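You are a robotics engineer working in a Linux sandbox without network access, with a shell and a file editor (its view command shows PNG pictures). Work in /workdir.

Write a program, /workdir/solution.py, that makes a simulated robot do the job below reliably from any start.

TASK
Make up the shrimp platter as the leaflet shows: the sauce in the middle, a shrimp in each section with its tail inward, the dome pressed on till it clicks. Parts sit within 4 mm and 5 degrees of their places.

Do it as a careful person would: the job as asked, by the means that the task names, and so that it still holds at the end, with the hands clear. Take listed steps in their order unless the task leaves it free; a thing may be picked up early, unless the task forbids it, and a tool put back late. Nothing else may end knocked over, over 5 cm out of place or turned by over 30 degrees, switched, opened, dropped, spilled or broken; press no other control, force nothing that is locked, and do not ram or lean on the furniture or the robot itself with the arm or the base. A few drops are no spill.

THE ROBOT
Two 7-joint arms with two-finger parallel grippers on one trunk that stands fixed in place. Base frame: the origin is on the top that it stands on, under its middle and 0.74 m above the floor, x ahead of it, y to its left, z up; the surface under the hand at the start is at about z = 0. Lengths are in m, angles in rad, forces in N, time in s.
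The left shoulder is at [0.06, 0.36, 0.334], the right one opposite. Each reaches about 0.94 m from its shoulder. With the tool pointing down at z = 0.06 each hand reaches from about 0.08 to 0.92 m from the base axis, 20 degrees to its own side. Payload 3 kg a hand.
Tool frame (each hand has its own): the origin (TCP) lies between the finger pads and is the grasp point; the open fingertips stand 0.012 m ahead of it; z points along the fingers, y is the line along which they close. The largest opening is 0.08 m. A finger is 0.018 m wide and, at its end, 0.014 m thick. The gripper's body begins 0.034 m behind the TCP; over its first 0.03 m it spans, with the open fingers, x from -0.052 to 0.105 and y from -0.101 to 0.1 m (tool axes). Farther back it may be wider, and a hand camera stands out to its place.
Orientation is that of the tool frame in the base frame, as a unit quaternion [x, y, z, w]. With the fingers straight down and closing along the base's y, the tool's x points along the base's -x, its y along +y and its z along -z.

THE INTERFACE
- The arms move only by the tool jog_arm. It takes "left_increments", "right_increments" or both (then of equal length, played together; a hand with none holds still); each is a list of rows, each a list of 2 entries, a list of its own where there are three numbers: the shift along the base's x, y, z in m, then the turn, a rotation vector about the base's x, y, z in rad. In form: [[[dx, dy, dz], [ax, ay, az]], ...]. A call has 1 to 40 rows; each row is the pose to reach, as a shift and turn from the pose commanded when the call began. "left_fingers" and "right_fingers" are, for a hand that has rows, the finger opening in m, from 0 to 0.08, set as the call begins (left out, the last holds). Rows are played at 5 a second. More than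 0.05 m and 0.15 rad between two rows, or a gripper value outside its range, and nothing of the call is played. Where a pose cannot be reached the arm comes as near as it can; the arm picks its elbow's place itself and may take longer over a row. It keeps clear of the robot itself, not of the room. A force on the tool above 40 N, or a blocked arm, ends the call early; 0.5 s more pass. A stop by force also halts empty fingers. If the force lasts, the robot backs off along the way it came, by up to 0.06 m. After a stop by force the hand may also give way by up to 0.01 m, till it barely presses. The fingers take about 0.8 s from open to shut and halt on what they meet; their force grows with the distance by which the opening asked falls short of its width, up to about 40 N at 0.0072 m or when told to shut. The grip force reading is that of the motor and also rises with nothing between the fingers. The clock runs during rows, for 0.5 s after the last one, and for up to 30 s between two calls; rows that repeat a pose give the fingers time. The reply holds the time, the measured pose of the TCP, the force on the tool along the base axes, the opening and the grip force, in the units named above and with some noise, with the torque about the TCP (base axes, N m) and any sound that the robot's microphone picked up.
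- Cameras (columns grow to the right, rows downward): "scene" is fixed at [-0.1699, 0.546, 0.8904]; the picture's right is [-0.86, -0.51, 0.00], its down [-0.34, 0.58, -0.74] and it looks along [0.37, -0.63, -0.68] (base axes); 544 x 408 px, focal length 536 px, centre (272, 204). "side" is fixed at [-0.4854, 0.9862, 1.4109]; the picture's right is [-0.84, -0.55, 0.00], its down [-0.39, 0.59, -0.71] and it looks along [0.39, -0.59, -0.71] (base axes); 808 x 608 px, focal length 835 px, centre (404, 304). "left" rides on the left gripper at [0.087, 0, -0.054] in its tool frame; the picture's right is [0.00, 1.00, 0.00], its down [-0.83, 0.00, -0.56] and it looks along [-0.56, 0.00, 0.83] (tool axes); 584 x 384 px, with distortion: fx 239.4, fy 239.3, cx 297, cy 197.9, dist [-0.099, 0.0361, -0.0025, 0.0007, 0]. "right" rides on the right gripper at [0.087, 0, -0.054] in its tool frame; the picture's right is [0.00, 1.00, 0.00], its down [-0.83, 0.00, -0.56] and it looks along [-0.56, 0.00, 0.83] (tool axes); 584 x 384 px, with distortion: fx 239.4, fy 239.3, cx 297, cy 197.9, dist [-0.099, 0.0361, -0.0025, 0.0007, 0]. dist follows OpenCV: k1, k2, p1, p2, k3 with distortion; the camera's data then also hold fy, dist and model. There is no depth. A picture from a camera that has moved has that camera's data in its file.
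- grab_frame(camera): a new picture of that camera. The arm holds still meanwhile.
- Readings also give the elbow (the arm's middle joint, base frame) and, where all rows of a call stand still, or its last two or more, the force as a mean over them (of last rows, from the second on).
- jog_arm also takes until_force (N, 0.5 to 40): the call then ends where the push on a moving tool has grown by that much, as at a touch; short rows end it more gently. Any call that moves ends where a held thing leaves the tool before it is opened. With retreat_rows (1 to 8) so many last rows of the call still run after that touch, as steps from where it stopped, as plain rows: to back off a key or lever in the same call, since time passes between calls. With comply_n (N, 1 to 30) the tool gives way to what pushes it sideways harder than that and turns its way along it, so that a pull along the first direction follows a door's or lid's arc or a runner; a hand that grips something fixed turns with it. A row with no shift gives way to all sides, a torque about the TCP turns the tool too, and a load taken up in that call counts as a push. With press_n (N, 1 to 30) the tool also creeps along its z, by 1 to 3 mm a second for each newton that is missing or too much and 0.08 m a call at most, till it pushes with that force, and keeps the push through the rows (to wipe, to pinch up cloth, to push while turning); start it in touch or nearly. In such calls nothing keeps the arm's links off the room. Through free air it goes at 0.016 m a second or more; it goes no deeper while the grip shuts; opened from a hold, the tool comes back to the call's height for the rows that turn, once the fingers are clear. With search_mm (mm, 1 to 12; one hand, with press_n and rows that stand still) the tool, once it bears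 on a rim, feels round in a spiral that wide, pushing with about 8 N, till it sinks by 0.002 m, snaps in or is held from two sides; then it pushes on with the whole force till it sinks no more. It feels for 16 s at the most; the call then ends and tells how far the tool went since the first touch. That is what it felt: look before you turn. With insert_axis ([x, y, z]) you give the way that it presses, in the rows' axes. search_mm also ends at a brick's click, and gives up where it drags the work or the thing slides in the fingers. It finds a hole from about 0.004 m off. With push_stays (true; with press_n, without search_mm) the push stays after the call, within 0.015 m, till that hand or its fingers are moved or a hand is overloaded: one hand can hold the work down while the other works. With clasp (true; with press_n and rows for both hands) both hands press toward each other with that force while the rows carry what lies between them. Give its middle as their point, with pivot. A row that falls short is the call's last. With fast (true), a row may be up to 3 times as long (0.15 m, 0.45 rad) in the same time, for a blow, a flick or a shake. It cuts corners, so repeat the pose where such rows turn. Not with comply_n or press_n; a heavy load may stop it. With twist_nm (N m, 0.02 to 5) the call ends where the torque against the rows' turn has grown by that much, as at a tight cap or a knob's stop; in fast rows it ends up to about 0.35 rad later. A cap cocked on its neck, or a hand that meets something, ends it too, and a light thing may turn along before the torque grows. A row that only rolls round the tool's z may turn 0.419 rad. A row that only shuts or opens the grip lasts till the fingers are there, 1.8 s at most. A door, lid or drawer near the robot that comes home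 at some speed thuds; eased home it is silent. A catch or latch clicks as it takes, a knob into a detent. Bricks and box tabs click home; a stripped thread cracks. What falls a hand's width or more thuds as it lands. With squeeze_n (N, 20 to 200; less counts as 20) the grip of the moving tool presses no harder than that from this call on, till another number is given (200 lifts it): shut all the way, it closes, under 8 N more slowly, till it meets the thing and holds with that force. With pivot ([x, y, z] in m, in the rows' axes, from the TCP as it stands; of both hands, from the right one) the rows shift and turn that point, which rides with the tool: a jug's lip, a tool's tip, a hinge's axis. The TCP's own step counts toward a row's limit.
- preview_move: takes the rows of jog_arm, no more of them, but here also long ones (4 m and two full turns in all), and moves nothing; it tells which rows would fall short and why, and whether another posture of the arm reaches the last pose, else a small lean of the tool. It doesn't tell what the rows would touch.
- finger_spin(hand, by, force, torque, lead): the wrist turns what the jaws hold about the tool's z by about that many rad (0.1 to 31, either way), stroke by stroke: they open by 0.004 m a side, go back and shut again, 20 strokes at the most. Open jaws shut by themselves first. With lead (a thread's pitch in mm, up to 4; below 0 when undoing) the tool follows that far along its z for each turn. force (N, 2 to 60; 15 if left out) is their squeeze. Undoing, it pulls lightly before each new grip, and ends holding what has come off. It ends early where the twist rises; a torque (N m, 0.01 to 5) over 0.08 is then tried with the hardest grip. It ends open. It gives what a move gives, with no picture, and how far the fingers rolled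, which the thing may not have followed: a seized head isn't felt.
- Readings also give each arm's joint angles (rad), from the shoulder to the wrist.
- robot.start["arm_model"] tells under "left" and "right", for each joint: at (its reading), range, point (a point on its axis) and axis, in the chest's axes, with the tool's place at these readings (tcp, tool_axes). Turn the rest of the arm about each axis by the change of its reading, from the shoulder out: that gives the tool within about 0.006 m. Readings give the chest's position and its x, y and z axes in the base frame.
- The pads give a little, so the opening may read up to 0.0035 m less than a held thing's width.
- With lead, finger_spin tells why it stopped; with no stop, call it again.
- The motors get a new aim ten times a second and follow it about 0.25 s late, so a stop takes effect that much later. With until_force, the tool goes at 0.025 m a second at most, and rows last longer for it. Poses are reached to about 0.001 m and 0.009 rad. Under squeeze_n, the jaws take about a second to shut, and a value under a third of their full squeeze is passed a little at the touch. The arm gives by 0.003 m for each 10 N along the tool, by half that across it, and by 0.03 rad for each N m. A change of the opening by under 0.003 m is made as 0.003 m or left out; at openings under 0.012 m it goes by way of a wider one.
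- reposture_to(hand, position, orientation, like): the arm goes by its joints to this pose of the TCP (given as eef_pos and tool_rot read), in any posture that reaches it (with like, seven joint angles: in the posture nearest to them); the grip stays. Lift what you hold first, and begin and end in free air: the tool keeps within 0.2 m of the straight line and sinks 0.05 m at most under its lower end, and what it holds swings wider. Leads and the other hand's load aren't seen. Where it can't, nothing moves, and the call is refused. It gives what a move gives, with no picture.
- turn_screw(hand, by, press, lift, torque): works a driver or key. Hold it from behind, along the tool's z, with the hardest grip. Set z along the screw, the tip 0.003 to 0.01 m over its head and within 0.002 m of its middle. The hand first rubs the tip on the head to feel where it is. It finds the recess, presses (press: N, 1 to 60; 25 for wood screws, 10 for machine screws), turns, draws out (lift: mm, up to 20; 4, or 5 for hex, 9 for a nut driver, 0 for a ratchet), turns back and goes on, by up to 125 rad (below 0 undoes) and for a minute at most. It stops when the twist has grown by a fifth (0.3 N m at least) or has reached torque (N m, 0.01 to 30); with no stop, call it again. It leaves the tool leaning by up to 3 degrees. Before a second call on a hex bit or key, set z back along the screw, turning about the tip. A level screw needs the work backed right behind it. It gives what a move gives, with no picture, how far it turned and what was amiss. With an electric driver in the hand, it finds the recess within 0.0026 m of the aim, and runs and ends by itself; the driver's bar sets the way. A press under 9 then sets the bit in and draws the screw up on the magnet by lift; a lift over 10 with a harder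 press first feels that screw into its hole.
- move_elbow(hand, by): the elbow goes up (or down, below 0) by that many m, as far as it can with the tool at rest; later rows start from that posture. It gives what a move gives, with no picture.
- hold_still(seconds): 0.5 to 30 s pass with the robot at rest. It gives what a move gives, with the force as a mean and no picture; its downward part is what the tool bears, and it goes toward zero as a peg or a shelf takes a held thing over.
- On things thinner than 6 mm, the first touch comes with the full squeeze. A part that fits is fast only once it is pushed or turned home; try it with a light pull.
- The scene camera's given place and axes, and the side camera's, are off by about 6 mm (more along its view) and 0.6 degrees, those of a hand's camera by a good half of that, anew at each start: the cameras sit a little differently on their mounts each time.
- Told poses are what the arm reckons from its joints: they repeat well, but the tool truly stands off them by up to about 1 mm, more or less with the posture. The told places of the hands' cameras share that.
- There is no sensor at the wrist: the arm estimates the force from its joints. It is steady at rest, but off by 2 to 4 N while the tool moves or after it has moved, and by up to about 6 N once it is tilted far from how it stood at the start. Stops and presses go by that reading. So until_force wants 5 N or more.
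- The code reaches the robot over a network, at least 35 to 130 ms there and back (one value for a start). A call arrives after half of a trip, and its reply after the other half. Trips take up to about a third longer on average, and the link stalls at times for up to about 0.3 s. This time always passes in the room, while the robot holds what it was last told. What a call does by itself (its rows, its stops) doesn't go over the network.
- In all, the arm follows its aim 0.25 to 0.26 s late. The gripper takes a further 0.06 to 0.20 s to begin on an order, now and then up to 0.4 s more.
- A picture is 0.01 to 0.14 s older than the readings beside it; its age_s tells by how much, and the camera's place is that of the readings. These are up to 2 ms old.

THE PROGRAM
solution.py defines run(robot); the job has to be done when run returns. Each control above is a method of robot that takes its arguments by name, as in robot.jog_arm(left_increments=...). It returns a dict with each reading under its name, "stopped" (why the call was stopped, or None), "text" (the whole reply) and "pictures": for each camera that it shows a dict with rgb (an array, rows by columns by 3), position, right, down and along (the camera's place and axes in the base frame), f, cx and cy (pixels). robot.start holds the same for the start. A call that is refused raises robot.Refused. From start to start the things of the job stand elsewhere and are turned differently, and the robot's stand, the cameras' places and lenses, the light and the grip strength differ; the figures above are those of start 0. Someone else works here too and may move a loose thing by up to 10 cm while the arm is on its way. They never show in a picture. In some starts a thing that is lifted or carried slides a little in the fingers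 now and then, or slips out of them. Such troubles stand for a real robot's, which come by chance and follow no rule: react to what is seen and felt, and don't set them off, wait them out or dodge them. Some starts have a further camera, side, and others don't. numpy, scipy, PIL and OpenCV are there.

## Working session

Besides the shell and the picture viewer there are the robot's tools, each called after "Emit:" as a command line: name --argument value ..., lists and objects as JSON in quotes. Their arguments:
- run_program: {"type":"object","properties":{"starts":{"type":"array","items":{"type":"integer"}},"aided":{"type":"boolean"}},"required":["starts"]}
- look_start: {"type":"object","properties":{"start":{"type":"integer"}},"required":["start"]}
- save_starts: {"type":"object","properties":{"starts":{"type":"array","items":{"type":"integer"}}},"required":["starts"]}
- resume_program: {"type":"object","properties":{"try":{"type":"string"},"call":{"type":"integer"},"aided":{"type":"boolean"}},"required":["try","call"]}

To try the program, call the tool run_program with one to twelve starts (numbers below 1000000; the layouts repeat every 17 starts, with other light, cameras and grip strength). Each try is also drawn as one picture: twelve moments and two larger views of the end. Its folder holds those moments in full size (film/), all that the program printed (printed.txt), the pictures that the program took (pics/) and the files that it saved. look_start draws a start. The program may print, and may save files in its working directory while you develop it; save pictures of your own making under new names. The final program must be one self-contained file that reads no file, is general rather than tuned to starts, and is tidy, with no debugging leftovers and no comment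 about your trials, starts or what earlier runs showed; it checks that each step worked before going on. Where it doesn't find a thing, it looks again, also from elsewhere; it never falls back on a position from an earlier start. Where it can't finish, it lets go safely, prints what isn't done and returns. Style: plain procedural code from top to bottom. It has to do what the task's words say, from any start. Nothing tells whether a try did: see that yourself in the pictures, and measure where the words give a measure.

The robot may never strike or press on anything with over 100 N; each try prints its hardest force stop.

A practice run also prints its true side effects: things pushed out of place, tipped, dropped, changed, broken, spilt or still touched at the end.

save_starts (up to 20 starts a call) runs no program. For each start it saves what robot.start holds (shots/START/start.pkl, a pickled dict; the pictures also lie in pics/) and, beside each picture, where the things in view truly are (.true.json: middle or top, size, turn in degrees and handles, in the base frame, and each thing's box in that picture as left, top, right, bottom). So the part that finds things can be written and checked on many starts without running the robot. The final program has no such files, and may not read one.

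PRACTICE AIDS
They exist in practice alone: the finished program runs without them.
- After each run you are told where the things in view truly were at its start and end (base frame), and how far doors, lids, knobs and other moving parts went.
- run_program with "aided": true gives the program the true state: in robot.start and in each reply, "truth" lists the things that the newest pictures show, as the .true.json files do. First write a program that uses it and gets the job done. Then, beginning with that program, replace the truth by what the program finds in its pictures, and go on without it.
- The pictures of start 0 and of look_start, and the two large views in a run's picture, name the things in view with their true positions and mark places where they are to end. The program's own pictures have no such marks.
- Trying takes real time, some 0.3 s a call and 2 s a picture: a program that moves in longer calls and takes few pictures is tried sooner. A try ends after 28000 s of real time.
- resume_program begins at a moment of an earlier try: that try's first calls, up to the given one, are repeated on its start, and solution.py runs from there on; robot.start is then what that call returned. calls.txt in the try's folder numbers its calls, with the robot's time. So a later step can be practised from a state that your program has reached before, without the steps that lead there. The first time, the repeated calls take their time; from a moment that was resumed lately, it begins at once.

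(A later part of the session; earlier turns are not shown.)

```bash
cd /workdir/dev; cat p7_job.py
```

```text
# ---------------------------------------------------------------- the job

def easiest_place(job, hand, grip, poses):
    """Of some poses for a held thing, the one that the hand sets it down in most easily: cost, pose, posture."""
    best = (np.inf, None, None)
    for pose in poses:
        p, R = tool_for(pose, grip)
        if not rise_for(job, job.held and job.held.thing, p + hand_points(grip)[1][8:] @ R.T, -0.002):
            cost, q = approach_posture(job, hand, p, R, 0.06 * UP)
            if cost < best[0]:
                best = cost, pose, q
    return best


def check_placed(job, hand, thing):
    picture = take_picture(job, hand)
    locate_platter(job, [picture])
    locate(job, [picture], thing)


def put_cup(job):
    """The sauce cup goes into the well in the middle."""
    cup = job.cup
    for _ in range(4):
        if cup_is_in(job):
            break
        wells = [level_pose(job.platter, 0.007, yaw) for yaw in np.arange(8) * np.pi / 4]
        held = take(job, cup, lambda hand, grip, q: easiest_place(job, hand, grip, wells[::2])[0])
        lift(job)
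        cost, well, q = easiest_place(job, held.hand, held.grip, wells)
        carry_over(job, well, q)
        look_at_load(job)
        lower(job, *tool_to_place(job, level_pose(job.platter, 0.0065, cup.pose[3])))
        release(job, held.grip.opening)
        check_placed(job, held.hand, cup)
    if not cup_is_in(job):
        raise Trouble('the sauce cup does not sit in the middle')


def lay_in_section(job, place, q):
    held = job.held
    carry_over(job, place, q)
    look_at_load(job)
    lower(job, *tool_to_place(job, min(sections(job), key=lambda section: norm((section - place)[:2]))))
    release(job, 0.026)
    check_placed(job, held.hand, held.thing)


def free_spots(job):
    """Level spots with nothing near them, those between the board's middle and the table's first."""
    around = grid((0, 0), (0.05, 0.05), 0.01).reshape(-1, 2)
    spots = grid((0.32, 0), (0.1, 0.4), 0.02).reshape(-1, 2)
    heights = ground(job, spots[:, None] + around, job.held.thing)
    free = (np.ptp(heights, axis=1) == 0) & (heights[:, 0] < 0.01) & ~cluttered(job, spots)
    return sorted(np.c_[spots, heights[:, 0]][free], key=lambda spot: norm(spot[:2] - job.board.middle / 2 - [0.16, 0]))[::3]


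def lay_aside(job):
    """Lays the held shrimp flat on a free spot, where it is easy to get at."""
    held, shrimp = job.held, job.held.thing
    for spot in free_spots(job):
        yaws = job.random.uniform(0, np.pi / 4) + np.arange(8) * np.pi / 4
        poses = [level_pose(spot, spot[2], yaw) for yaw in yaws]
        handy = [pose for pose in poses if any(easiest_place(job, held.hand, grip, [pose])[0] < 2
                                               for grip in shrimp.kind.grips if grip.use == 'turn')]
        cost, pose, q = easiest_place(job, held.hand, held.grip, handy or poses)
        if cost < 3:
            break
    else:
        raise Trouble('there is no free spot to lay a shrimp on')
    carry_over(job, pose, q)
    p, R = tool_pose(job, held.hand)
    points = np.r_[placed(shrimp.pose, shrimp.kind.shapes[0].rings.reshape(-1, 3)), p + hand_points(held.grip)[0] @ R.T]
    lower(job, p + (pose[2] + 0.001 - points[:, 2].min()) * UP, R)
    release(job, held.grip.opening)
    shrimp.pose = pose


def turn_over(job):
    """Turns the held shrimp on past its edge, low over a free spot, and lets it tip onto its right side."""
    held, hand = job.held, job.held.hand
    underside = np.array([[0, 0, -1], [0.8, 0, -0.6], [-0.8, 0, -0.6], [0, 0.8, -0.6], [0, -0.8, -0.6]])
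    options = []
    for spot in free_spots(job)[:12]:
        for yaw in np.arange(12) * np.pi / 6:
            p, R = spot + 0.058 * UP, pointing_down(yaw, -1.53)
            cost, q = approach_posture(job, hand, p, R, 0.07 * UP)
            if cost < np.inf:
                P = ball_places(hand, q) - 0.07 * UP
                low = (P[:, None] + underside * BALLS[:, 3, None, None])[P[:, 2] < 0.2].reshape(-1, 3)
                if not (rise_for(job, held.thing, low, 0.003) or cluttered(job, low[:, :2]).any() or low[:, 1].min() < -0.6):
                    options.append((cost + 0.4 * norm(q - joints(job, hand)), p, R, q))
    if not options:
        raise Trouble('there is no room to turn a shrimp over')
    _, p, R, q = min(options, key=lambda option: option[0])
    carry(job, p + 0.07 * UP, R, q)
    slide(job, hand, p, R, step=0.005, until_force=10)
    set_fingers(job, hand, 0.04)
    job.held = None
    slide(job, hand, p + 0.09 * UP, R)
    shrimp = held.thing
    shrimp.kind, shrimp.pose = A_SHRIMP, level_pose(p, p[2] - 0.058, np.arctan2(R[1, 2], R[0, 2]) - np.pi / 2)


def can_be_dragged(job, shrimp):
    ahead = placed(shrimp.pose, shrimp.kind.columns[:, :3]) + drag_way(shrimp)
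    return (off_centre(job, shrimp) > 0.15 and on_table(job, ahead[None, :, :2]).all()
            and ground(job, ahead[:, :2], shrimp).max() < shrimp.pose[2] + 0.003)


def put_shrimp(job, shrimp):
    """Takes a shrimp and brings it one step on: into a section if the grip allows that."""
    places, known = free_sections(job, shrimp), {}

    def best_section(hand, grip):
        key = hand, grip.pitch, grip.axes.tobytes()
        if grip.use == 'place' and key not in known:
            known[key] = easiest_place(job, hand, grip, places)
        return known[key] if grip.use == 'place' else (np.inf, None, None)

    def onward(hand, grip, q):
        if grip.use == 'drag' and not can_be_dragged(job, shrimp):
            return np.inf
        return min(best_section(hand, grip)[0], 4) * (grip.use != 'turn')
    held = take(job, shrimp, onward)
    lift(job)
    cost, place, q = best_section(held.hand, held.grip)
    up_in_hand = axes_of(shrimp.pose)[:, 2] @ tool_pose(job, held.hand)[1]
    exact = abs(job.now[held.hand + '_finger_gap'] - held.grip.width) < 0.0012
    if held.grip.use == 'turn':
        turn_over(job)
    elif exact and cost < np.inf and up_in_hand @ tool_for(place, held.grip)[1][2] > np.cos(0.14):
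        lay_in_section(job, place, q)
    else:
        lay_aside(job)


def turn_of(job, shrimp):
    """Shrimps astray on the platter go first, then the others from the board's middle out, the stubborn ones last."""
    tries = sum(norm(p[:2] - shrimp.pose[:2]) < 0.03 for _, p, _ in job.tried)
    astray = shrimp.measured and off_centre(job, shrimp) < 0.16
    return tries // 3, not astray, off_centre(job, shrimp) < 0.16, norm(shrimp.pose[:2] - job.board.middle)


def put_shrimps(job):
    """A shrimp goes into each section; then all of them and the cup are measured from several sides."""
    checked = True
    for _ in range(24):
        loose = [shrimp for shrimp in job.shrimps if not shrimp_is_in(job, shrimp)]
        if loose:
            checked = False
            try:
                put_shrimp(job, min(loose, key=lambda shrimp: turn_of(job, shrimp)))
            except OutOfReach:
                if len(loose) == 1:
                    raise
        elif not checked:
            check_platter(job, look_at_platter(job, 'left') + look_at_platter(job, 'right'))
            put_cup(job)
            checked = True
        elif len(job.shrimps) == 8:
            return
        else:
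            raise Trouble(f'only {len(job.shrimps)} shrimps are seen')
    raise Trouble('the shrimps do not come to lie in their places')


def dome_way(job, hand, q, place):
    """The cost of carrying the dome from a posture to over a place, and the tool's pose there."""
    R = link_frames(hand, q)[-1][1]
    p = level_pose(place, A_DOME.carried + 0.071)[:3] - 0.0085 * R[:, 2]
    best = (np.inf, p, R)
    for turn in (0, -0.6, 0.6, -1.2, 1.2):
        cost = level_way(job, hand, q, p, about('z', turn) @ R, A_DOME.radius)[0]
        if cost < best[0]:
            best = cost, p, about('z', turn) @ R
        if cost < 1:
            break
    return best


def take_dome(job, place):
    take(job, job.dome, lambda hand, grip, q: dome_way(job, hand, q, place)[0])


def carry_dome(job, place):
    """Lifts the held dome, levels it and carries it over a place."""
    hand, dome = job.held.hand, job.dome
    if dome.pose[2] < A_DOME.carried - 0.015:
        lift(job)
    slide(job, hand, *tool_to_place(job, level_pose(dome.pose, A_DOME.carried, dome.pose[3])))
    follow_hold(job)
    carry(job, *dome_way(job, hand, joints(job, hand), place)[1:], None)


def put_dome_back(job):
    carry_dome(job, job.dome_place)
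    lower(job, *tool_to_place(job, level_pose(job.dome_place, 0, job.dome.pose[3])))


def dome_sits(job, height):
    return off_centre(job, job.dome) < 0.004 and lean_of(job.dome.pose) < 0.04 and job.dome.pose[2] < height


def set_dome_on(job):
    """The dome goes on the filled platter and stays in the hand."""
    job.dome_place = job.dome.pose
    take_dome(job, job.platter)
    carry_dome(job, job.platter)
    look_at_load(job)
    lower(job, *tool_to_place(job, level_pose(job.platter, 0.014, job.dome.pose[3])))


def press_dome(job):
    """Presses the held dome down till it clicks, lets go and looks at how it sits."""
    held = job.held
    p, R = tool_pose(job, held.hand)
    for force in (26, 30):
        if not job.clicked:
            command(job, 'jog_arm', **still_rows(held.hand, 15), press_n=force, insert_axis=[0, 0, -1])
            job.clicked = 'snap' in job.now.get('heard', '')
    slide(job, held.hand, p, R)
    release(job, held.grip.opening)
    locate(job, [take_picture(job, held.hand)], job.dome)
    if not (job.clicked and dome_sits(job, 0.018)):
        raise Trouble('the dome has not clicked home')


def put_back(job):
    """Brings the held cup or shrimp back to where it was taken; one that dangles is let go a little higher."""
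    held = job.held
    (p, R), (over, axes) = tool_pose(job, held.hand), held.lifted
    slide(job, held.hand, p + max(over[2] - p[2], 0.002) * UP, R, step=0.008)
    p, R = held.taken
    carry(job, over, axes, approach_posture(job, held.hand, p, R, over - p)[1])
    feel_down(job, held.hand, p - 0.025 * held.given_up * R[:, 2], R)


def let_go(job):
    """Puts back what a hand holds, and lifts both hands. A shrimp that has slipped may still hang on a finger."""
    held = job.held
    if held is not None:
        command(job, 'hold_still', seconds=0.5)
        held.given_up = has_slipped(job)
        try:
            if held.thing.kind.name == 'shrimp' or not held.given_up:
                (put_dome_back if held.thing is job.dome else put_back)(job)
        except (Trouble, job.robot.Refused):
            p, R = tool_pose(job, held.hand)
            if not has_slipped(job):
                feel_down(job, held.hand, np.r_[p[:2], 0.02], R)
        release(job, held.grip.opening)
    for hand in SIDE:
        height = tool_pose(job, hand)[0][2]
        if height < 0.14:
            draw_back(job, hand, 0.15 - height)


def still_to_do(job):
    """The steps that aren't done, as far as is known."""
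    steps = []
    if job.platter is None or job.cup is None or not cup_is_in(job):
        steps.append('the sauce cup is not in the middle')
    placed_right = sum(shrimp_is_in(job, shrimp) for shrimp in job.shrimps)
    if placed_right < 8:
        steps.append(f'{8 - placed_right} of the sections lack a shrimp that lies right')
    return steps + ['the dome is not pressed home']


def raise_hands(job):
    """Brings both hands up and back from the leaflet, whose place isn't known yet."""
    for hand, side in SIDE.items():
        p, R = tool_pose(job, hand)
        slide(job, hand, np.array([0.42, side * max(0.25, side * p[1]), 0.4]), R, step=0.04)


def make_up_platter(job):
    """Does what is left of the job, as the table looks now."""
    pictures = look_over_table(job)
    if job.dome_place is not None and off_centre(job, job.dome) < 0.26:
        take_dome(job, job.dome_place)
        if not dome_sits(job, 0.022):
            raise Trouble('the dome lies askew')
    else:
        find_the_rest(job, pictures)
        put_cup(job)
        put_shrimps(job)
        set_dome_on(job)
    press_dome(job)


def run(robot):
    job = SimpleNamespace(robot=robot, now=robot.start, random=np.random.default_rng(0), looks=0, tried=[],
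                          wood={}, mount={hand: np.zeros(6) for hand in SIDE}, held=None, clicked=False,
                          platter=None, board=None, cup=None, shrimps=[], dome=None, dome_place=None,
                          leaflet=SimpleNamespace(foot=np.array([0.48, 0, 0]), yaw=0.0, half_width=1.0))
    raise_hands(job)
    for _ in range(ROUNDS):
        try:
            make_up_platter(job)
            print('The shrimp platter is made up and its dome has clicked home.')
            return
        except (Trouble, robot.Refused) as trouble:
            print(f'{trouble}; looking again')
            let_go(job)
    print('Not done:', '; '.join(still_to_do(job)))
```

```bash
cd /workdir/dev; cat p0_head.py p3_see.py
```

```text
"""Makes up the shrimp platter: the sauce cup, then eight shrimps, then the dome.

Everything is found with the hand cameras. Lengths are in m, angles in rad, in the base frame.
"""
from types import SimpleNamespace

import cv2
import numpy as np
from numpy.linalg import norm
from scipy import ndimage
from scipy.optimize import least_squares
from scipy.spatial.distance import cdist
from scipy.spatial.transform import Rotation


ROUNDS = 20  # how often the table is looked over before the job is given up


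class Trouble(Exception):
    """A step didn't work; the caller looks again and tries anew."""


class OutOfReach(Trouble):
    """No hand can get at a thing as it lies now."""


# ---------------------------------------------------------------- pictures and outlines

def circles(*rings):
    """Level rings, one for each (radius, height)."""
    angle = np.linspace(0, 2 * np.pi, 72, endpoint=False)
    return np.array([np.c_[r * np.cos(angle), r * np.sin(angle), np.full(72, z)] for r, z in rings])


def shrimp_rings():
    """Cross-sections from head to tail: inner x, y, outer x, y, height of the middle, half thickness (mm)."""
    cuts = np.array([[8.4, -13.5, 24.8, -19.4, 7.4, 7.9], [7.7, -11.2, 28.3, -10.4, 8.2, 9.2],
                     [7.4, -6.1, 26, 2, 8.2, 8.8], [5.9, -3.1, 20.5, 10.3, 8.1, 8.5],
                     [1.3, 0.8, 10.8, 17.2, 7.7, 8.4], [-2.3, 1.8, -1, 18.5, 7, 7.5],
                     [-6, 1.8, -9.2, 16.6, 6.4, 6.6], [-10.9, -0.1, -18.1, 10.8, 5.7, 5.8],
                     [-14.1, -2, -21.6, 5.1, 4.6, 4.7], [-16.5, -5.3, -24.6, -3.4, 4, 3.4],
                     [-15.5, -9.4, -27.8, -12.1, 4.2, 2.4], [-14.7, -13.9, -27, -17.5, 2.2, 0.9]]) / 1000
    inner, outer = cuts[:, None, [0, 1, 4]], cuts[:, None, [2, 3, 4]]
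    angle = np.linspace(0, 2 * np.pi, 24, endpoint=False)[:, None]
    return (inner + outer) / 2 + (outer - inner) / 2 * np.cos(angle) + cuts[:, 5, None, None] * np.sin(angle) * UP


# A shape is a chain of rings, with the tone in which it stands out and the least step of that tone at its edge.
# Its pose is x, y, z of the middle of its foot, the turn about its own axis, and its lean about x and y.
SHRIMP = SimpleNamespace(rings=shrimp_rings(), tone='pink', step=0.04)
UPTURNED = SimpleNamespace(rings=SHRIMP.rings * [1, -1, -1] + 0.016 * UP, tone='pink', step=0.04)
PLATTER = SimpleNamespace(rings=circles((0.120, 0), (0.134, 0.014), (0.120, 0.024)), tone='blue', step=0.15)
CUP_LID = SimpleNamespace(rings=circles((0.0277, 0.0363), (0.0277, 0.0368)), tone='white', step=0.1)
DOME_RIM = SimpleNamespace(rings=circles((0.130, 0), (0.130, 0.007)), tone='white', step=0.04)
DOME_KNOB = SimpleNamespace(rings=circles((0.013, 0.066), (0.015, 0.084)), tone='white', step=0.06)
# The entries of a pose that a fit may change.
ACROSS, FLAT, ROUND, FREE = [0, 1], [0, 1, 3], [0, 1, 2, 4, 5], [0, 1, 2, 3, 4, 5]


def axes_of(pose):
    return Rotation.from_rotvec([pose[4], pose[5], 0]).as_matrix() @ about('z', pose[3])


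def placed(pose, points):
    return pose[:3] + np.asarray(points) @ axes_of(pose).T


def lean_of(pose):
    return norm(pose[4:])


def read_picture(job, hand, shot):
    """A picture with its tones against the table's wood, and a mask of the part that the hand doesn't hide."""
    rgb = cv2.GaussianBlur(shot['rgb'].astype(np.float32), (0, 0), 0.7)
    log = np.log(rgb + 6)
    if hand not in job.wood:
        yellow = (log[..., 0] - log[..., 2])[:260]
        job.wood[hand] = np.median(log[:260][yellow > np.percentile(yellow, 65)], 0)
    red, green, blue = np.moveaxis(log - job.wood[hand], 2, 0)
    red += np.clip((rgb[..., 0] - 235) / 15, 0, 1) * np.maximum(green - red, 0)  # red is the first to burn out
    picture = SimpleNamespace(
        mount=job.mount[hand], position=np.array(shot['position']),
        axes=Rotation.from_matrix(np.c_[shot['right'], shot['down'], shot['along']]).as_matrix(),
        focal=np.array([shot['f'], shot.get('fy', shot['f'])]), centre=np.array([shot['cx'], shot['cy']]) - 0.5,
        dist=shot.get('dist', np.zeros(5)), rgb=rgb, white=log.min(2) - job.wood[hand].min(), blue=blue - red,
        pink=red - 1.5 * green + 0.5 * blue, free=np.zeros(rgb.shape[:2], np.float32))
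    picture.free[3:-3, 3:-3] = 1
    p, R = tool_pose(job, hand)
    half = job.now[hand + '_finger_gap'] / 2
    parts = [[[x, s * (half + y), z] for x in (-0.013, 0.013)
              for y, z in ((-0.004, 0.015), (0.017, 0.015), (-0.004, -0.034), (0.04, -0.034))] for s in (-1, 1)]
    parts += [[[x, y, z] for x in (-0.02, 0.03) for y in (edge, edge + 0.04) for z in (-0.032, -0.06)]
              for edge in (-0.08, -0.04, 0, 0.04)]
    for part in parts:
        corners = project(picture, p + np.array(part) @ R.T)
        cv2.fillConvexPoly(picture.free, cv2.convexHull(corners.round().astype(np.int32)), 0)
    return picture


def take_picture(job, hand):
    command(job, 'hold_still', seconds=0.5)
    return read_picture(job, hand, job.robot.grab_frame(camera=hand)['pictures'][hand])


def look_from(job, hand, camera, yaw, pitch):
    """A list with a picture from this place of the camera; it is empty if the arm can't get there."""
    R = pointing_down(yaw, pitch)
    cost, q = easiest_posture(job, hand, camera - R @ CAMERA_ON_TOOL, R)
    if cost > 6:
        return []
    travel(job, hand, q)
    if job.now[hand + '_finger_gap'] < 0.07:
        set_fingers(job, hand, 0.08)
    return [take_picture(job, hand)]


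def project(picture, P):
    """Pixel places of points; picture.mount tells how the camera truly sits, as a shift and a turn."""
    local = (P - picture.position) @ picture.axes - picture.mount[:3]
    local = local @ Rotation.from_rotvec(picture.mount[3:]).as_matrix()
    xy = local[..., :2] / np.maximum(local[..., 2:], 0.01)
    x, y = xy[..., 0], xy[..., 1]
    k1, k2, p1, p2, k3 = picture.dist
    r2 = np.minimum(x * x + y * y, 4)
    gain = 1 + r2 * (k1 + r2 * (k2 + r2 * k3))
    bent = np.stack([x * gain + 2 * p1 * x * y + p2 * (r2 + 2 * x * x),
                     y * gain + 2 * p2 * x * y + p1 * (r2 + 2 * y * y)], -1)
    return np.clip(picture.centre + picture.focal * bent, -3000, 3000)


def pixels(image, uv):
    uv = uv.astype(np.float32)
    return cv2.remap(image, uv[..., 0], uv[..., 1], cv2.INTER_LINEAR)


def outline(picture, shape, pose):
    """Points of a shape that lie on its outline in the picture, with their pixel places and outward normals."""
    count = shape.rings.shape[1]
    points = shape.rings.reshape(-1, 3)
    uv = project(picture, placed(pose, points))
    hulls = [first + cv2.convexHull(uv[first:first + 2 * count].astype(np.float32), returnPoints=False)[:, 0]
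             for first in range(0, len(points) - count, count)]
    found = []
    for hull in hulls:
        after = np.roll(hull, -1)
        sides = uv[after] - uv[hull]
        length = norm(sides, axis=1) + 1e-9
        along = np.r_[0, np.cumsum(length)]
        marks = np.arange(1e-6, along[-1], 2.0)
        k = np.searchsorted(along, marks) - 1
        part = ((marks - along[k]) / length[k])[:, None]
        found.append(np.c_[points[hull[k]] * (1 - part) + points[after[k]] * part,
                           uv[hull[k]] + sides[k] * part, sides[k, ::-1] * [1, -1] / length[k, None]])
    found = np.concatenate(found)
    found = found[pixels(picture.free, found[None, :, 3:5])[0] > 0.99]
    for hull in hulls:
        normals = (np.roll(uv[hull], -1, 0) - uv[hull])[:, ::-1] * [1, -1]
        found = found[((found[:, 3:5] + 0.3 * found[:, 5:]) @ normals.T > (uv[hull] * normals).sum(1)).any(1)]
    found = found[::1 + len(found) // 300]
    return found[:, :3], found[:, 3:5], found[:, 5:]


def find_edges(picture, shape, pose, reach):
    """For each point of the outline: the edge within reach pixels across it, and whether that edge is clear."""
    points, uv, normals = outline(picture, shape, pose)
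    if not len(points):
        return points, uv, normals, np.zeros(0, bool)
    across = np.arange(-reach - 4, reach + 4.01, 0.25)
    lines = uv[:, None] + across[:, None] * normals[:, None]
    tone = pixels(getattr(picture, shape.tone), lines)
    if shape.tone == 'pink':
        tone = np.minimum(tone, np.percentile(tone[:, :8], 60))
    step = ndimage.correlate1d(tone, np.r_[np.ones(10), 0, -np.ones(10)] / 10, axis=1)[:, 12:-12]
    rough = across[12:-12][(step * np.exp(-0.2 * (across[12:-12] / reach) ** 2)).argmax(1)]
    colour = pixels(picture.rgb, lines)
    if shape.tone == 'pink':
        colour -= 0.8 * colour.mean(2, keepdims=True)
    slope = norm(colour[:, 4:] - colour[:, :-4], axis=2) * np.exp(-0.5 * ((across[2:-2] - rough[:, None]) / 1.7) ** 2)
    fine = across[2:-2][slope.argmax(1)]
    return points, uv + fine[:, None] * normals, normals, step.max(1) > shape.step


def misses(picture, pose, edges):
    points, uv, normals, clear = edges
    return ((project(picture, placed(pose, points)) - uv) * normals).sum(1)[clear]


def softened(errors, scale):
    """Errors that count less and less as they grow beyond a scale."""
    return np.sign(errors) * scale * np.sqrt(np.log1p((errors / scale) ** 2))


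def fit(pictures, shapes, pose, free, reaches=(8, 5, 3, 2)):
    """Moves the free entries of a pose till the outline lies on the edges; also returns the share of it that does.

    Blur and shadows make a shrimp look thicker or thinner all round; that swell is found along with its pose.
    """
    pose, swell = np.array(pose, float), 0.0
    pairs = [(picture, shape) for picture in pictures for shape in shapes]
    unit = np.array([0.001, 0.001, 0.001, 0.04, 0.04, 0.04])[free]
    stiffness = np.r_[np.full(len(free), 0.2), 1 if shapes[0].tone == 'pink' else 100]
    for reach in reaches:
        edges = [find_edges(picture, shape, pose, reach) for picture, shape in pairs]
        if sum(edge[3].sum() for edge in edges) < 20:
            return pose, 0.0

        def errors(change):
            trial = pose.copy()
            trial[free] += change[:-1] * unit
            off = np.concatenate([misses(pair[0], trial, edge) for pair, edge in zip(pairs, edges)]) + change[-1]
            return np.r_[softened(off, 0.25 * reach), stiffness * change]
        change = least_squares(errors, np.zeros(len(free) + 1), max_nfev=12).x
        pose[free] += change[:-1] * unit
        swell = change[-1]
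    edges = [find_edges(picture, shape, pose, 4) for picture, shape in pairs]
    near = sum((abs(misses(pair[0], pose, edge) + swell) < 1.1).sum() for pair, edge in zip(pairs, edges))
    return pose, near / max(sum(len(edge[0]) for edge in edges), 40)
```

```bash
cd /workdir/dev; cat p1_arm.py p2_move.py; cat sv.py; cat ev.py; cat inj.py
```

```text
# ---------------------------------------------------------------- the arms

SIDE = {'left': 1, 'right': -1}
OTHER = {'left': 'right', 'right': 'left'}
UP = np.array([0.0, 0.0, 1.0])
LIMITS = np.array([[-2.862, 2.862], [-1.728, 1.728], [-2.862, 2.862], [0.55, 3.037],
                   [-2.862, 2.862], [-0.576, 3.124], [-3.648, 2.077]])
LINKS = np.array([[0, 0, 0], [0, 0, 0], [0.0825, 0, 0.316], [-0.0825, 0, 0.384],
                  [0, 0, 0], [-0.088, 0, 0.107], [0, 0, 0.1]])
PARKED = np.array([[turn, -0.45, 0, 1.6, 0, 2.3, 0] for turn in (-0.8, -1.4, -0.2, -2.0, -2.6, 0.3)])
CAMERA_ON_TOOL = np.array([0.087, 0, -0.054])


def chain(first, last, count):
    return np.linspace(first, last, count).tolist()


# Balls (x, y, z, radius) that stand for the seven links, each in the frame that link_frames gives.
LINK_BALLS = [
    chain([0, -0.075, 0, 0.056], [0, 0.075, 0, 0.056], 3),
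    chain([0, 0, 0.1, 0.058], [0, 0, 0.25, 0.056], 3),
    chain([0, -0.06, 0, 0.053], [0, 0.06, 0, 0.053], 3),
    chain([0, 0, -0.3, 0.056], [0, 0, -0.21, 0.055], 2),
    chain([0, 0.055, -0.15, 0.04], [0, 0.08, 0, 0.047], 4) + [[0, 0, 0, 0.05]],
    chain([0, 0, -0.15, 0.046], [0, 0, -0.035, 0.046], 4),
    chain([0, -0.072, -0.066, 0.034], [0, 0.072, -0.066, 0.034], 5)
    + [[0.082, 0, -0.06, 0.026], [0.045, 0, -0.08, 0.025], [-0.032, 0, -0.056, 0.019]]
    + [ball for s in (-1, 1) for ball in ([0, 0.06 * s, -0.12, 0.025], [0, 0.036 * s, 0, 0.011])]]
BALLS = np.concatenate(LINK_BALLS)
LINK_OF_BALL = np.repeat(np.arange(7), [len(balls) for balls in LINK_BALLS])
IS_FINGER = (LINK_OF_BALL == 6) & (BALLS[:, 2] == 0)
# The same for what doesn't move: the mast with its bracket, and the columns under the shoulders.
STAND_BALLS = np.array(
    [[0, 0, 0.02, 0.05]] + chain([0.035, 0, 0.095, 0.026], [-0.07, 0, 0.095, 0.026], 4)
    + chain([-0.005, 0, 0.14, 0.028], [-0.17, 0, 0.9, 0.028], 16)
    + [ball for y in (-0.36, 0.36) for ball in chain([0.06, y, 0.16, 0.062], [0.06, y, 0.28, 0.06], 4)])


def about(axis, angle):
    """Rotation matrices about a base axis, one for each angle."""
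    angle = np.asarray(angle, float)
    i, j = {'x': (1, 2), 'y': (2, 0), 'z': (0, 1)}[axis]
    matrix = np.zeros(angle.shape + (3, 3)) + np.eye(3)
    matrix[..., i, i] = matrix[..., j, j] = np.cos(angle)
    matrix[..., j, i], matrix[..., i, j] = np.sin(angle), -np.sin(angle)
    return matrix


def wrap(angle, period=2 * np.pi):
    return (angle + period / 2) % period - period / 2


def pointing_down(yaw, pitch=0.0, roll=0.0):
    """The tool's axes with the fingers down; a pitch above 0 swings them away from the camera."""
    return about('z', yaw) @ about('y', np.pi - pitch) @ about('x', roll)


def shoulder(hand):
    return np.array([0.06, 0.36 * SIDE[hand], 0.334])


def link_frames(hand, q):
    """Place and axes after each joint, for one posture or many; the last is the tool's."""
    p, R, frames = shoulder(hand), np.eye(3), []
    for k, axis in enumerate('zyzyzyz'):
        R = R @ about(axis, q[..., k] * (-SIDE[hand] if axis == 'z' else 1))
        p = p + R @ LINKS[k]
        frames.append((p, R))
    return frames


def postures(hand, p, R):
    """The joint angles that put the tool at this pose, sampled along the last joint."""
    last = np.arange(*LIMITS[6], 0.02)
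    q7, branch = np.tile(last, 4), np.repeat(np.arange(4), len(last))
    flange = R @ about('z', SIDE[hand] * q7)
    reach = p - flange @ (LINKS[5] + LINKS[6]) - shoulder(hand)
    upper, fore = norm(LINKS[2:4], axis=1)
    with np.errstate(invalid='ignore', divide='ignore'):
        q4 = np.arccos(((reach ** 2).sum(1) - upper ** 2 - fore ** 2) / (2 * upper * fore)) + 0.467
        at_elbow = about('y', -q4) @ LINKS[2] + LINKS[3]
        at_wrist = np.einsum('nij,ni->nj', flange, reach)
        q5 = np.arcsin(-at_wrist[:, 1] / at_elbow[:, 0])
        q5 = np.where(branch % 2, np.sign(q5) * np.pi - q5, q5)
        q6 = np.arctan2(at_elbow[:, 0] * np.cos(q5), at_elbow[:, 2]) - np.arctan2(at_wrist[:, 0], at_wrist[:, 2])
        q6 = wrap(q6 - 2) + 2
        arm = flange @ about('y', -q6) @ about('z', -q5) @ about('y', -q4)
        s = np.where(branch // 2, -1, 1)
        q = np.c_[np.arctan2(s * arm[:, 1, 2], s * arm[:, 0, 2]), s * np.arccos(arm[:, 2, 2]),
                  np.arctan2(s * arm[:, 2, 1], -s * arm[:, 2, 0]), q4, q5, q6, q7]
    q[:, 0:5:2] *= -SIDE[hand]
    return q[((q > LIMITS[:, 0]) & (q < LIMITS[:, 1])).all(1)]


def ball_places(hand, q):
    """Where an arm's balls are, for one posture or many; the left arm is the mirror image of the right."""
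    local = BALLS[:, :3] * [1, -SIDE[hand], 1]
    return np.concatenate([p[..., None, :] + local[LINK_OF_BALL == k] @ np.swapaxes(R, -1, -2)
                           for k, (p, R) in enumerate(link_frames(hand, q))], -2)


def gap_to(P, balls):
    """How far the outer links of an arm stay from some balls; P holds the arm's own (postures, balls, 3)."""
    outer = LINK_OF_BALL >= 2
    gaps = (cdist(P[:, outer].reshape(-1, 3), balls[:, :3]) - balls[:, 3]).min(1)
    return (gaps.reshape(len(P), -1) - BALLS[outer, 3]).min(1)


def arm_balls(hand, q=None):
    """An arm with the room that the other leaves round it; with no posture it is a column: it can be turned aside."""
    if q is None:
        return np.array(chain([*shoulder(hand), 0.1], [*shoulder(hand)[:2], 0.7, 0.11], 5))
    return np.c_[ball_places(hand, q), BALLS[:, 3] + 0.03]


def beside_feet(P):
    """How far points stay from the arms' feet, as seen from above."""
    return np.hypot(P[..., 0] - np.clip(P[..., 0], 0.03, 0.065), abs(P[..., 1]) - 0.36) - 0.103


def robot_gap(hand, P, other_q=None):
    """How far an arm stays from the stand, the other arm, the arms' feet and itself."""
    radius, outer = BALLS[:, 3], LINK_OF_BALL >= 2
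    gap = gap_to(P, np.r_[STAND_BALLS, arm_balls(OTHER[hand], other_q)])
    beside = beside_feet(P[:, outer])
    feet = np.where(P[:, outer, 2] > 0.145, np.hypot(np.maximum(beside, 0), P[:, outer, 2] - 0.145), beside)
    gap = np.minimum(gap, (feet - radius[outer]).min(1))
    for a, b, room in ((LINK_OF_BALL >= 4, LINK_OF_BALL <= 1, 0.025), (LINK_OF_BALL == 6, LINK_OF_BALL == 3, 0)):
        apart = norm(P[:, a, None] - P[:, None, b], axis=3) - radius[a, None] - radius[b]
        gap = np.minimum(gap, apart.min((1, 2)) - room)
    return gap


def room_gap(job, P):
    """How far points stay from the leaning leaflet, and from the window and its sill behind it."""
    local = (P - job.leaflet.foot) @ about('z', job.leaflet.yaw)
    face = -0.866 * local[..., 0] + 0.5 * local[..., 2]
    beside = np.maximum(abs(local[..., 1]) - job.leaflet.half_width, local[..., 2] - 0.27)
    window = job.leaflet.foot[0] + 0.16 - P[..., 0]
    sill = np.maximum(window - 0.03, P[..., 2] - 0.145)
    return np.minimum(np.maximum(face, beside), np.minimum(window, sill))


def strain(job, hand, Q):
    """The cost of postures: it grows near a joint's end and near anything the arm could meet."""
    P = ball_places(hand, Q)
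    robot = robot_gap(hand, P)
    room = (np.minimum(room_gap(job, P), P[..., 2] + IS_FINGER) - BALLS[:, 3]).min(1)
    slack = np.minimum(Q - LIMITS[:, 0], LIMITS[:, 1] - Q).min(1)
    cost = 1.0 * abs(Q[:, 4]) + 0.15 * abs(Q[:, 2]) + 0.1 * abs(Q[:, 0]) + 1.0 * (Q[:, 1] > 1.3)
    for gap, comfortable in ((robot, 0.04), (robot, 0.012), (room, 0.03), (slack, 0.2)):
        cost += 4 * np.clip(1 - gap / comfortable, 0, None) ** 2
    return np.where((robot > 0.001) & (room > 0.004) & (slack > 0.03), cost, np.inf)


def easiest_posture(job, hand, p, R, near=None):
    """The cost and the joint angles of the easiest posture for a pose; the cost is inf if there is none."""
    Q = postures(hand, p, R)
    if near is not None:
        Q = Q[abs(Q - near).max(1) < 0.8]
    if not len(Q):
        return np.inf, None
    Q = Q[::max(1, len(Q) // 40)]
    cost = strain(job, hand, Q) + (0 if near is None else 2 * norm(Q - near, axis=1))
    return cost.min(), Q[cost.argmin()] if cost.min() < np.inf else None


def approach_posture(job, hand, p, R, back):
    """The same for a pose that is come to in a straight line; the posture is that of the line's start."""
    cost, q = easiest_posture(job, hand, p, R)
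    if cost < np.inf:
        more, q = easiest_posture(job, hand, p + back, R, q)
        cost += 0.3 * more
    return cost, q


# ---------------------------------------------------------------- moving

def command(job, control, **arguments):
    job.now = getattr(job.robot, control)(**arguments)
    return job.now


def joints(job, hand):
    return np.array(job.now[hand + '_joint angles'])


def tool_pose(job, hand):
    return np.array(job.now[hand + '_eef_pos']), Rotation.from_quat(job.now[hand + '_tool_rot']).as_matrix()


def rows_to(job, hand, p, R, step):
    here, axes = tool_pose(job, hand)
    shift, turn = p - here, Rotation.from_matrix(R @ axes.T).as_rotvec()
    count = int(np.clip(np.ceil(max(norm(shift) / step, norm(turn) / 0.1)), 1, 40))
    return {hand + '_increments': [[(shift * k / count).tolist(), (turn * k / count).tolist()]
                                   for k in range(1, count + 1)]}


def still_rows(hand, count):
    return {hand + '_increments': [[[0, 0, 0], [0, 0, 0]]] * count}


def slide(job, hand, p, R, step=0.02, opening=None, **options):
    """Moves the tool in a straight line and returns by how much it fell short."""
    if opening is not None:
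        options[hand + '_fingers'] = float(opening)
    command(job, 'jog_arm', **rows_to(job, hand, p, R, step), **options)
    return norm(tool_pose(job, hand)[0] - p)


def feel_down(job, hand, p, R):
    """Goes the last of the way slowly and eases off at a touch; returns by how much it fell short.

    The force reading jumps at times, so an early touch is felt for a second time.
    """
    for _ in range(2):
        short = slide(job, hand, p, R, step=0.0015, until_force=5)
        stopped = job.now['stopped']
        if stopped:
            command(job, 'jog_arm', **{hand + '_increments': [[[0, 0, 0.0005], [0, 0, 0]]]})
        if short < 0.0025 or not stopped:
            break
    return short


def in_reach(job, hand, p, R):
    return 'fall short' not in job.robot.preview_move(**rows_to(job, hand, p, R, 0.01))['text']


def set_fingers(job, hand, opening, rows=2, **options):
    """Opens or shuts the fingers with the arm at rest, and returns the gap that they come to."""
    options[hand + '_fingers'] = float(opening)
    for _ in range(2):
        if not command(job, 'jog_arm', **still_rows(hand, rows), **options)['stopped']:
            break
    return job.now[hand + '_finger_gap']


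def way_gaps(job, hand, Q):
    """For postures along a way: the gaps to the robot, and to the room with what stands on the table."""
    P = ball_places(hand, Q)
    gap = np.minimum(room_gap(job, P), P[..., 2] - 0.045)
    if job.dome is not None:
        gap = np.minimum(gap, np.maximum(norm(P[..., :2] - job.dome.pose[:2], axis=2) - 0.13, P[..., 2] - 0.1))
    return robot_gap(hand, P, joints(job, OTHER[hand])), (gap - BALLS[:, 3] - 0.01 * IS_FINGER).min(1)


def way_is_free(job, hand, a, b):
    """Whether the joints can turn evenly from a to b; near the ends the arm may be as tight as it is there."""
    Q = np.linspace(a, b, int(abs(b - a).max() / 0.04) + 3)
    gone, to_go = norm(Q - a, axis=1), norm(Q - b, axis=1)
    for gap in way_gaps(job, hand, Q):
        least = np.minimum(np.minimum(gap[0] + 0.02 * gone, gap[-1] + 0.02 * to_go) - 0.004, 0.02)
        if (gap < least).any():
            return False
    return True


def find_way(job, hand, goal):
    """The postures to pass through, ending with the goal. Ways grow from both ends till two of them meet."""
    start = joints(job, hand)
    if way_is_free(job, hand, start, goal):
        return [goal]
    trees = [[start]], [[goal]]
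    for spread, tries in ((0.1, 0), (0.2, 0), (0.3, 0), (0.45, 0), (0.3, 2), (0.6, 2), (0.9, 2), (1.2, 2)):
        vias = start + (goal - start) * job.random.random((150, 1)) + spread * job.random.standard_normal((150, 7))
        vias = np.clip(vias, LIMITS[:, 0] + 0.1, LIMITS[:, 1] - 0.1)
        vias = vias[np.minimum(*way_gaps(job, hand, vias)) > 0.025]
        for via in vias[np.argsort(norm(vias - start, axis=1) + norm(vias - goal, axis=1))]:
            ways = []
            for tree in trees:
                near = tree[:1] + sorted(tree[1:], key=lambda way: norm(way[-1] - via))[:tries]
                ways.append(next((way for way in near if way_is_free(job, hand, way[-1], via)), None))
                if ways[-1]:
                    tree.append(ways[-1] + [via])
            if all(ways):
                return ways[0][1:] + [via] + ways[1][::-1]
    raise Trouble('no free way for the arm')


def turn_joints(job, hand, q, halvings=6):
    """Turns the joints evenly to q, in legs short enough to keep to that way; tight bits go in straight lines."""
    start = joints(job, hand)
    p, R = link_frames(hand, q)[-1]
    if abs(q - start)[:6].max() < 1.3:
        try:
            command(job, 'reposture_to', hand=hand, position=p.tolist(),
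                    orientation=Rotation.from_matrix(R).as_quat().tolist(), like=q.tolist())
        except job.robot.Refused:
            pass
        else:
            if job.now['stopped']:
                raise Trouble(job.now['stopped'])
            return
    here, axes = tool_pose(job, hand)
    if norm(p - here) < 0.08 and Rotation.from_matrix(R @ axes.T).magnitude() < 0.4 and abs(q - start).max() < 1:
        if slide(job, hand, p, R) > 0.02:
            raise Trouble('the arm is blocked')
    elif halvings:
        turn_joints(job, hand, (start + q) / 2, halvings - 1)
        turn_joints(job, hand, q, halvings - 1)
    else:
        raise Trouble('the arm does not come to its posture')


def swing(job, hand, goal):
    for q in find_way(job, hand, goal):
        turn_joints(job, hand, q)


def make_room(job, hand, way):
    """Parks the other arm where it leaves the most room for these postures."""
    other = OTHER[hand]
    P = ball_places(hand, np.array([joints(job, hand), *way]))
    gaps = np.array([gap_to(P, arm_balls(other, parked)) for parked in PARKED])
    room = np.minimum(gaps[:, 0], 0.02) + np.minimum(gaps[:, 1:].min(1), 0.07)
    there = abs(PARKED - joints(job, other)).max(1) < 0.2
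    best = np.argmax(room + 0.004 * there - 0.0001 * np.arange(len(PARKED)))
    if not (there[best] or (gaps[there, 1:] > 0.015).all(1).any()):
        swing(job, other, PARKED[best])


def travel(job, hand, q):
    make_room(job, hand, [q])
    swing(job, hand, q)


def go_to(job, hand, p, R, q, opening=None):
    """Brings the tool to a pose in free air; q is a posture at or near that pose."""
    if abs(q - joints(job, hand)).max() > 0.3:
        travel(job, hand, q)
    if slide(job, hand, p, R, opening=opening) > 0.008 or job.now['stopped']:
        raise Trouble(job.now['stopped'] or 'the arm falls short')


def draw_back(job, hand, by):
    """Moves the tool back along its fingers."""
    p, R = tool_pose(job, hand)
    slide(job, hand, p - by * R[:, 2], R, step=0.012)


# replay the surveys of runs offline
from ev import *
import re
def surveys(run):
    L=open(f'/workdir/runs/{run}/log.txt').read().split('\n')
    for i,l in enumerate(L):
        m=re.search(r'platter pic \[([\d, ]+)\]',l)
        if m and 'survey' in L[i-1]: yield eval('['+m.group(1)+']')
def replay(run,ns,looks):
    job=pic(run,ns[-1]+0).job; job.looks=looks; job.shrimps=[]; job.held=None
    W=[load(job,run,'p%03d'%k) for k in range(max(0,ns[0]-6),ns[0])]; C=[load(job,run,'p%03d'%k) for k in ns]
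    for p in W+C: p.mount=job.mount[p.hand]
    T={}
    for p in W+C:
        for o in p.truth: T[tuple(np.round(o['centre'],3))]=o
    job.dome=(spot_dome(job,W,TABLE)or[SimpleNamespace(kind=A_DOME,pose=level_pose([0,1]))])[0]
    if norm(job.dome.pose[:2]-job.platter[:2])<0.1: job.dome.pose[:2]=0,1
    import ev
    ev.look_at_platter=lambda job,hand:[p for p in C if p.hand==hand]
    t=time.time(); find_the_rest(job,W); t=time.time()-t
    S=[o for o in T.values() if 'cooked' in o['name']]; out=[]
    for s in job.shrimps:
        o=min(S,key=lambda o:norm(middle(s)-o['centre'])); e=norm((middle(s)-o['centre'])[:2])*1000
        bad=e>(2.5 if s.measured else 9) or (s.kind is A_SHRIMP)!=(o['tilt']<90)
        out.append(('M' if s.measured else 's')+('%.0f'%e)+('u'*(s.kind is not A_SHRIMP))+('!!'*int(bad)))
    print(run,ns[0],len(job.shrimps),'of',len(S),' '.join(out),'t%.0f'%t,flush=True)
    return job,W,C
if __name__=='__main__':
    for run in sys.argv[1:]:
        for k,ns in enumerate(surveys(run)):
            try: replay(run,ns,k+1)
            except Trouble as e: print(run,ns[0],e)
import pickle,glob,os,time,sys
exec(''.join(open('/workdir/dev/'+f).read() for f in ('p0_head.py','p1_arm.py','p2_move.py','p3_see.py','p4_find.py','p5_things.py','p6_grip.py','p7_job.py')))
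np.set_printoptions(precision=1,suppress=True,linewidth=200)
RUNS=['010_start1','010_start7','010_start16','010_start9','010_start12','010_start6','014_start114','014_start107','014_start2','014_start109']
def newjob(): return SimpleNamespace(mount={h:np.zeros(6) for h in SIDE},wood={},leaflet=None)
def load(job,run,name):
    r=pickle.load(open(f'/workdir/runs/{run}/{name}.pkl','rb')); h=list(r['pictures'])[0]; job.now=r['now']
    if r['pictures'][h]['rgb'].ndim<3: r['pictures'][h]['rgb']=cv2.imdecode(r['pictures'][h]['rgb'],1)
    if 'state' in r: job.__dict__.update(r['state'])
    p=read_picture(job,h,r['pictures'][h]); p.truth=r.get('truth',[]); p.raw=r['pictures'][h]['rgb']; p.name=name; p.hand=h; p.tool=tool_pose(job,h); p.job=job; return p
def pic(run,n): return load(newjob(),run,'p%03d'%n)
def names(run,pre): return sorted(os.path.basename(f)[:-4] for f in glob.glob(f'/workdir/runs/{run}/{pre}.pkl'))
def setup(run):
    job=newjob(); S=[load(job,run,n) for n in 'sl1 sl0 sl2 sr1 sr0 sr2'.split()]
    T=pickle.load(open(f'/workdir/runs/{run}/truth.pkl','rb')); job.g=lambda n:[o for o in T if n in o['name']]
    job.leaflet,job.platter,m=pickle.load(open(f'/workdir/dev/cache_{run}.pkl','rb'))
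    for h in SIDE: job.mount[h][:]=m[h]
    return job,S
def save(name,img): cv2.imwrite('/workdir/dev/'+name,np.ascontiguousarray(img[...,::-1]) if img.ndim==3 else img)
def mosaic(tiles,w,name='m1.png'):
    tiles=list(tiles)+[tiles[0]*0]*(-len(tiles)%w); save(name,np.vstack([np.hstack(tiles[i:i+w]) for i in range(0,len(tiles),w)]))
def true_pose(p,name='cooked',near=None):
    near=p.tool[0] if near is None else near
    o=min([o for o in p.truth if name in o['name']],key=lambda o:norm(np.subtract(o['centre'],near)[:2]))
    return level_pose(o['centre'],o['centre'][2]-o['size'][2]/2,np.radians(o['yaw']))
def overlay(p,shapes,pose,k=3,half=70,reach=3,edges=False):
    im=cv2.resize(p.raw,None,fx=k,fy=k,interpolation=cv2.INTER_CUBIC)
    for sh in shapes:
        pts,uv,n=outline(p,sh,pose)
        for u in uv: cv2.circle(im,tuple(((u+.5)*k).astype(int).tolist()),1,(0,255,0),-1)
        if edges:
            e=find_edges(p,sh,pose,reach)
            for u in e[1][e[3]]: cv2.circle(im,tuple(((u+.5)*k).astype(int).tolist()),1,(255,255,0),-1)
    if half is None: return im
    c=(project(p,pose[:3]+0.01*UP)*k).astype(int); im=np.pad(im,((half*k,)*2,(half*k,)*2,(0,0)))
    return im[c[1]:c[1]+2*half*k,c[0]:c[0]+2*half*k]
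def gaps(hand,q,oq):
    P=ball_places(hand, q); out=[]
    for nm,B in (('mast',STAND_BALLS[5:21]),('brk',STAND_BALLS[:5]),('arm',arm_balls(OTHER[hand],oq))):
        G=cdist(P,B[:,:3])-B[:,3]-BALLS[:,3,None]; G[LINK_OF_BALL<2]=9; i,j=np.unravel_index(G.argmin(),G.shape)
        out.append('%s %.0f (L%d b%d %s)'%(nm,G.min()*1000,LINK_OF_BALL[i],i,(P[i]*100).round().astype(int)))
    return ' '.join(out)
def gaps(hand,q,oq):
    P=ball_places(hand,q); out=[]
    b=np.hypot(P[:,0]-.06,abs(P[:,1])-.36)-.1; f=np.where(P[:,2]>.145,np.hypot(np.maximum(b,0),P[:,2]-.145),b)-BALLS[:,3]
    O=arm_balls(OTHER[hand],oq)-[0,0,0,.03]
    for nm,G in [(nm,(cdist(P,B[:,:3])-B[:,3]-BALLS[:,3,None]).min(1)) for nm,B in (('mast',STAND_BALLS[5:21]),('brk',STAND_BALLS[:5]),('col',STAND_BALLS[21:]),('sh',O[:3]),('arm',O[3:]))]+[('foot',f)]:
        a,h=G[(LINK_OF_BALL>=2)&(LINK_OF_BALL<6)].min()*1000,G[LINK_OF_BALL==6].min()*1000
        out.append('%s %s/%s'%(nm,'%.0f'%a if a<70 else '-','%.0f'%h if h<70 else '-') if min(a,h)<70 else '')
    return ' '.join(out)

ROUNDS = 20
DROPS = {'sauce cup': [0.112, 0.125, 0.135, 0.12, 0.128]}
_carry = carry
def carry(job, p, R, q):
    held = job.held; name = held.thing.kind.name
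    if DROPS.get(name) and norm(p[:2] - job.platter[:2]) < 0.03:
        d = DROPS[name].pop(0); here, axes = tool_pose(job, held.hand)
        away = (here - p) * [1, 1, 0]; away /= norm(away)
        _carry(job, p + d * away, R, q)
        print('INJECT drop', name, d)
        set_fingers(job, held.hand, 0.08); draw_back(job, held.hand, 0.01); set_fingers(job, held.hand, held.asked, rows=5)
        follow_hold(job)
    _carry(job, p, R, q)
ROUNDS = 10
def put_shrimps(job): raise RuntimeError('cup done')
```

```bash
cd /workdir/dev; ls ../runs | tail -12; ls ../runs/044_start321 | head -80; W=170 ./lg 044_start321 100 200 "choose\|PRINT\|STOP\|SHORT\|REFUSED\|found\|REACH\|lifted\|pic\|survey\|INJ" | head -70
```

```text
040_start208
040_start209
040_start210
041_start313
041_start314
041_start317
041_start318
041_start320
041_start321
042_start321
043_start321
044_start321
calls.txt
end.pkl
film
film.png
log.txt
p000.pkl
p001.pkl
p002.pkl
p003.pkl
p004.pkl
p005.pkl
p006.pkl
p007.pkl
p008.pkl
p009.pkl
p010.pkl
p011.pkl
p012.pkl
p013.pkl
p014.pkl
p015.pkl
p016.pkl
p017.pkl
p018.pkl
p019.pkl
p020.pkl
p021.pkl
p022.pkl
p023.pkl
p024.pkl
p025.pkl
p026.pkl
p027.pkl
p028.pkl
p029.pkl
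p030.pkl
p031.pkl
p032.pkl
p033.pkl
p034.pkl
p035.pkl
p036.pkl
p037.pkl
p038.pkl
p039.pkl
p040.pkl
p041.pkl
p042.pkl
p043.pkl
p044.pkl
p045.pkl
p046.pkl
p047.pkl
p048.pkl
p049.pkl
p050.pkl
p051.pkl
p052.pkl
p053.pkl
p054.pkl
p055.pkl
p056.pkl
p057.pkl
p058.pkl
p059.pkl
p060.pkl
p061.pkl
p062.pkl
p063.pkl
p064.pkl
p065.pkl
p066.pkl
p067.pkl
p068.pkl
p069.pkl
p070.pkl
p071.pkl
p072.pkl
p073.pkl
p074.pkl
[101] survey
[122] PP [19, 20, 21, 22, 23] (0.436 0.311 0.000 y0.0) [0. 0.] share 0.98
[122] locate sauce cup pic [19, 20, 21, 22, 23] (0.480 0.224 0.015 y0.0 l20.4) moved 18.4 share 1.00 REL [ 58.9 -70.1] 0.0
[122] found 8 upturned 0 platter (0.436 0.311 0.000 y-12.7) board [358. -10.] [252. 276.] mount [ 0. -0.7 -0.5 -0. 0.9 2.3] [-1.1 -0.7 -4.8 1.3 -1.4 -0. ]
[122] choose sauce cup (0.480 0.224 0.015 y0.0 l20.4) right place [ 0. 0. 20.] op 76 dir -120 pitch 0 cost 0.0 rise 0.0 [ 1.3 1.1 -0.3 1. -0. 1.3 -1.6]
[130] locate sauce cup pic [24] (0.481 0.223 0.016 y0.0 l22.0) moved 2.0 share 1.00 err [ 1.4 -0.7 0.6] yaw 0.0 tilt 22 REL [ 59.5 -70.8] 0.0
[133] locate sauce cup pic [25] (0.481 0.223 0.016 y0.0 l22.1) moved 0.2 share 1.00 err [ 1.4 -0.7 0.4] yaw 0.0 tilt 22 REL [ 59.5 -70.8] 0.0
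[133] locate sauce cup pic [24, 25] (0.481 0.223 0.016 y0.0 l22.1) moved 0.0 share 1.00 REL [ 59.5 -70.8] 0.0
[138] lifted gap 55.2 20 N
[143] PRINT INJECT drop sauce cup 0.125
[146] PRINT the sauce cup has slipped out of the fingers
[172] survey
[194] PP [32, 33, 34, 35, 36] (0.436 0.311 0.000 y0.0) [0. 0.] share 1.00
[194] found 8 upturned 0 platter (0.436 0.311 0.000 y-12.7) board [358. -10.] [276. 252.] mount [-0.1 -0.4 -0.6 0.5 1.2 2.4] [-1.4 -0.5 -4.8 1.3 -0.6 0.2]
[194] choose sauce cup (0.554 -0.598 0.006 y0.0) right place [ 0. 0. 20.] op 76 dir 60 pitch 0 cost 0.0 rise 0.0 [-0.4 0.4 -0. 2.2 0. 0.5 0.1]
```

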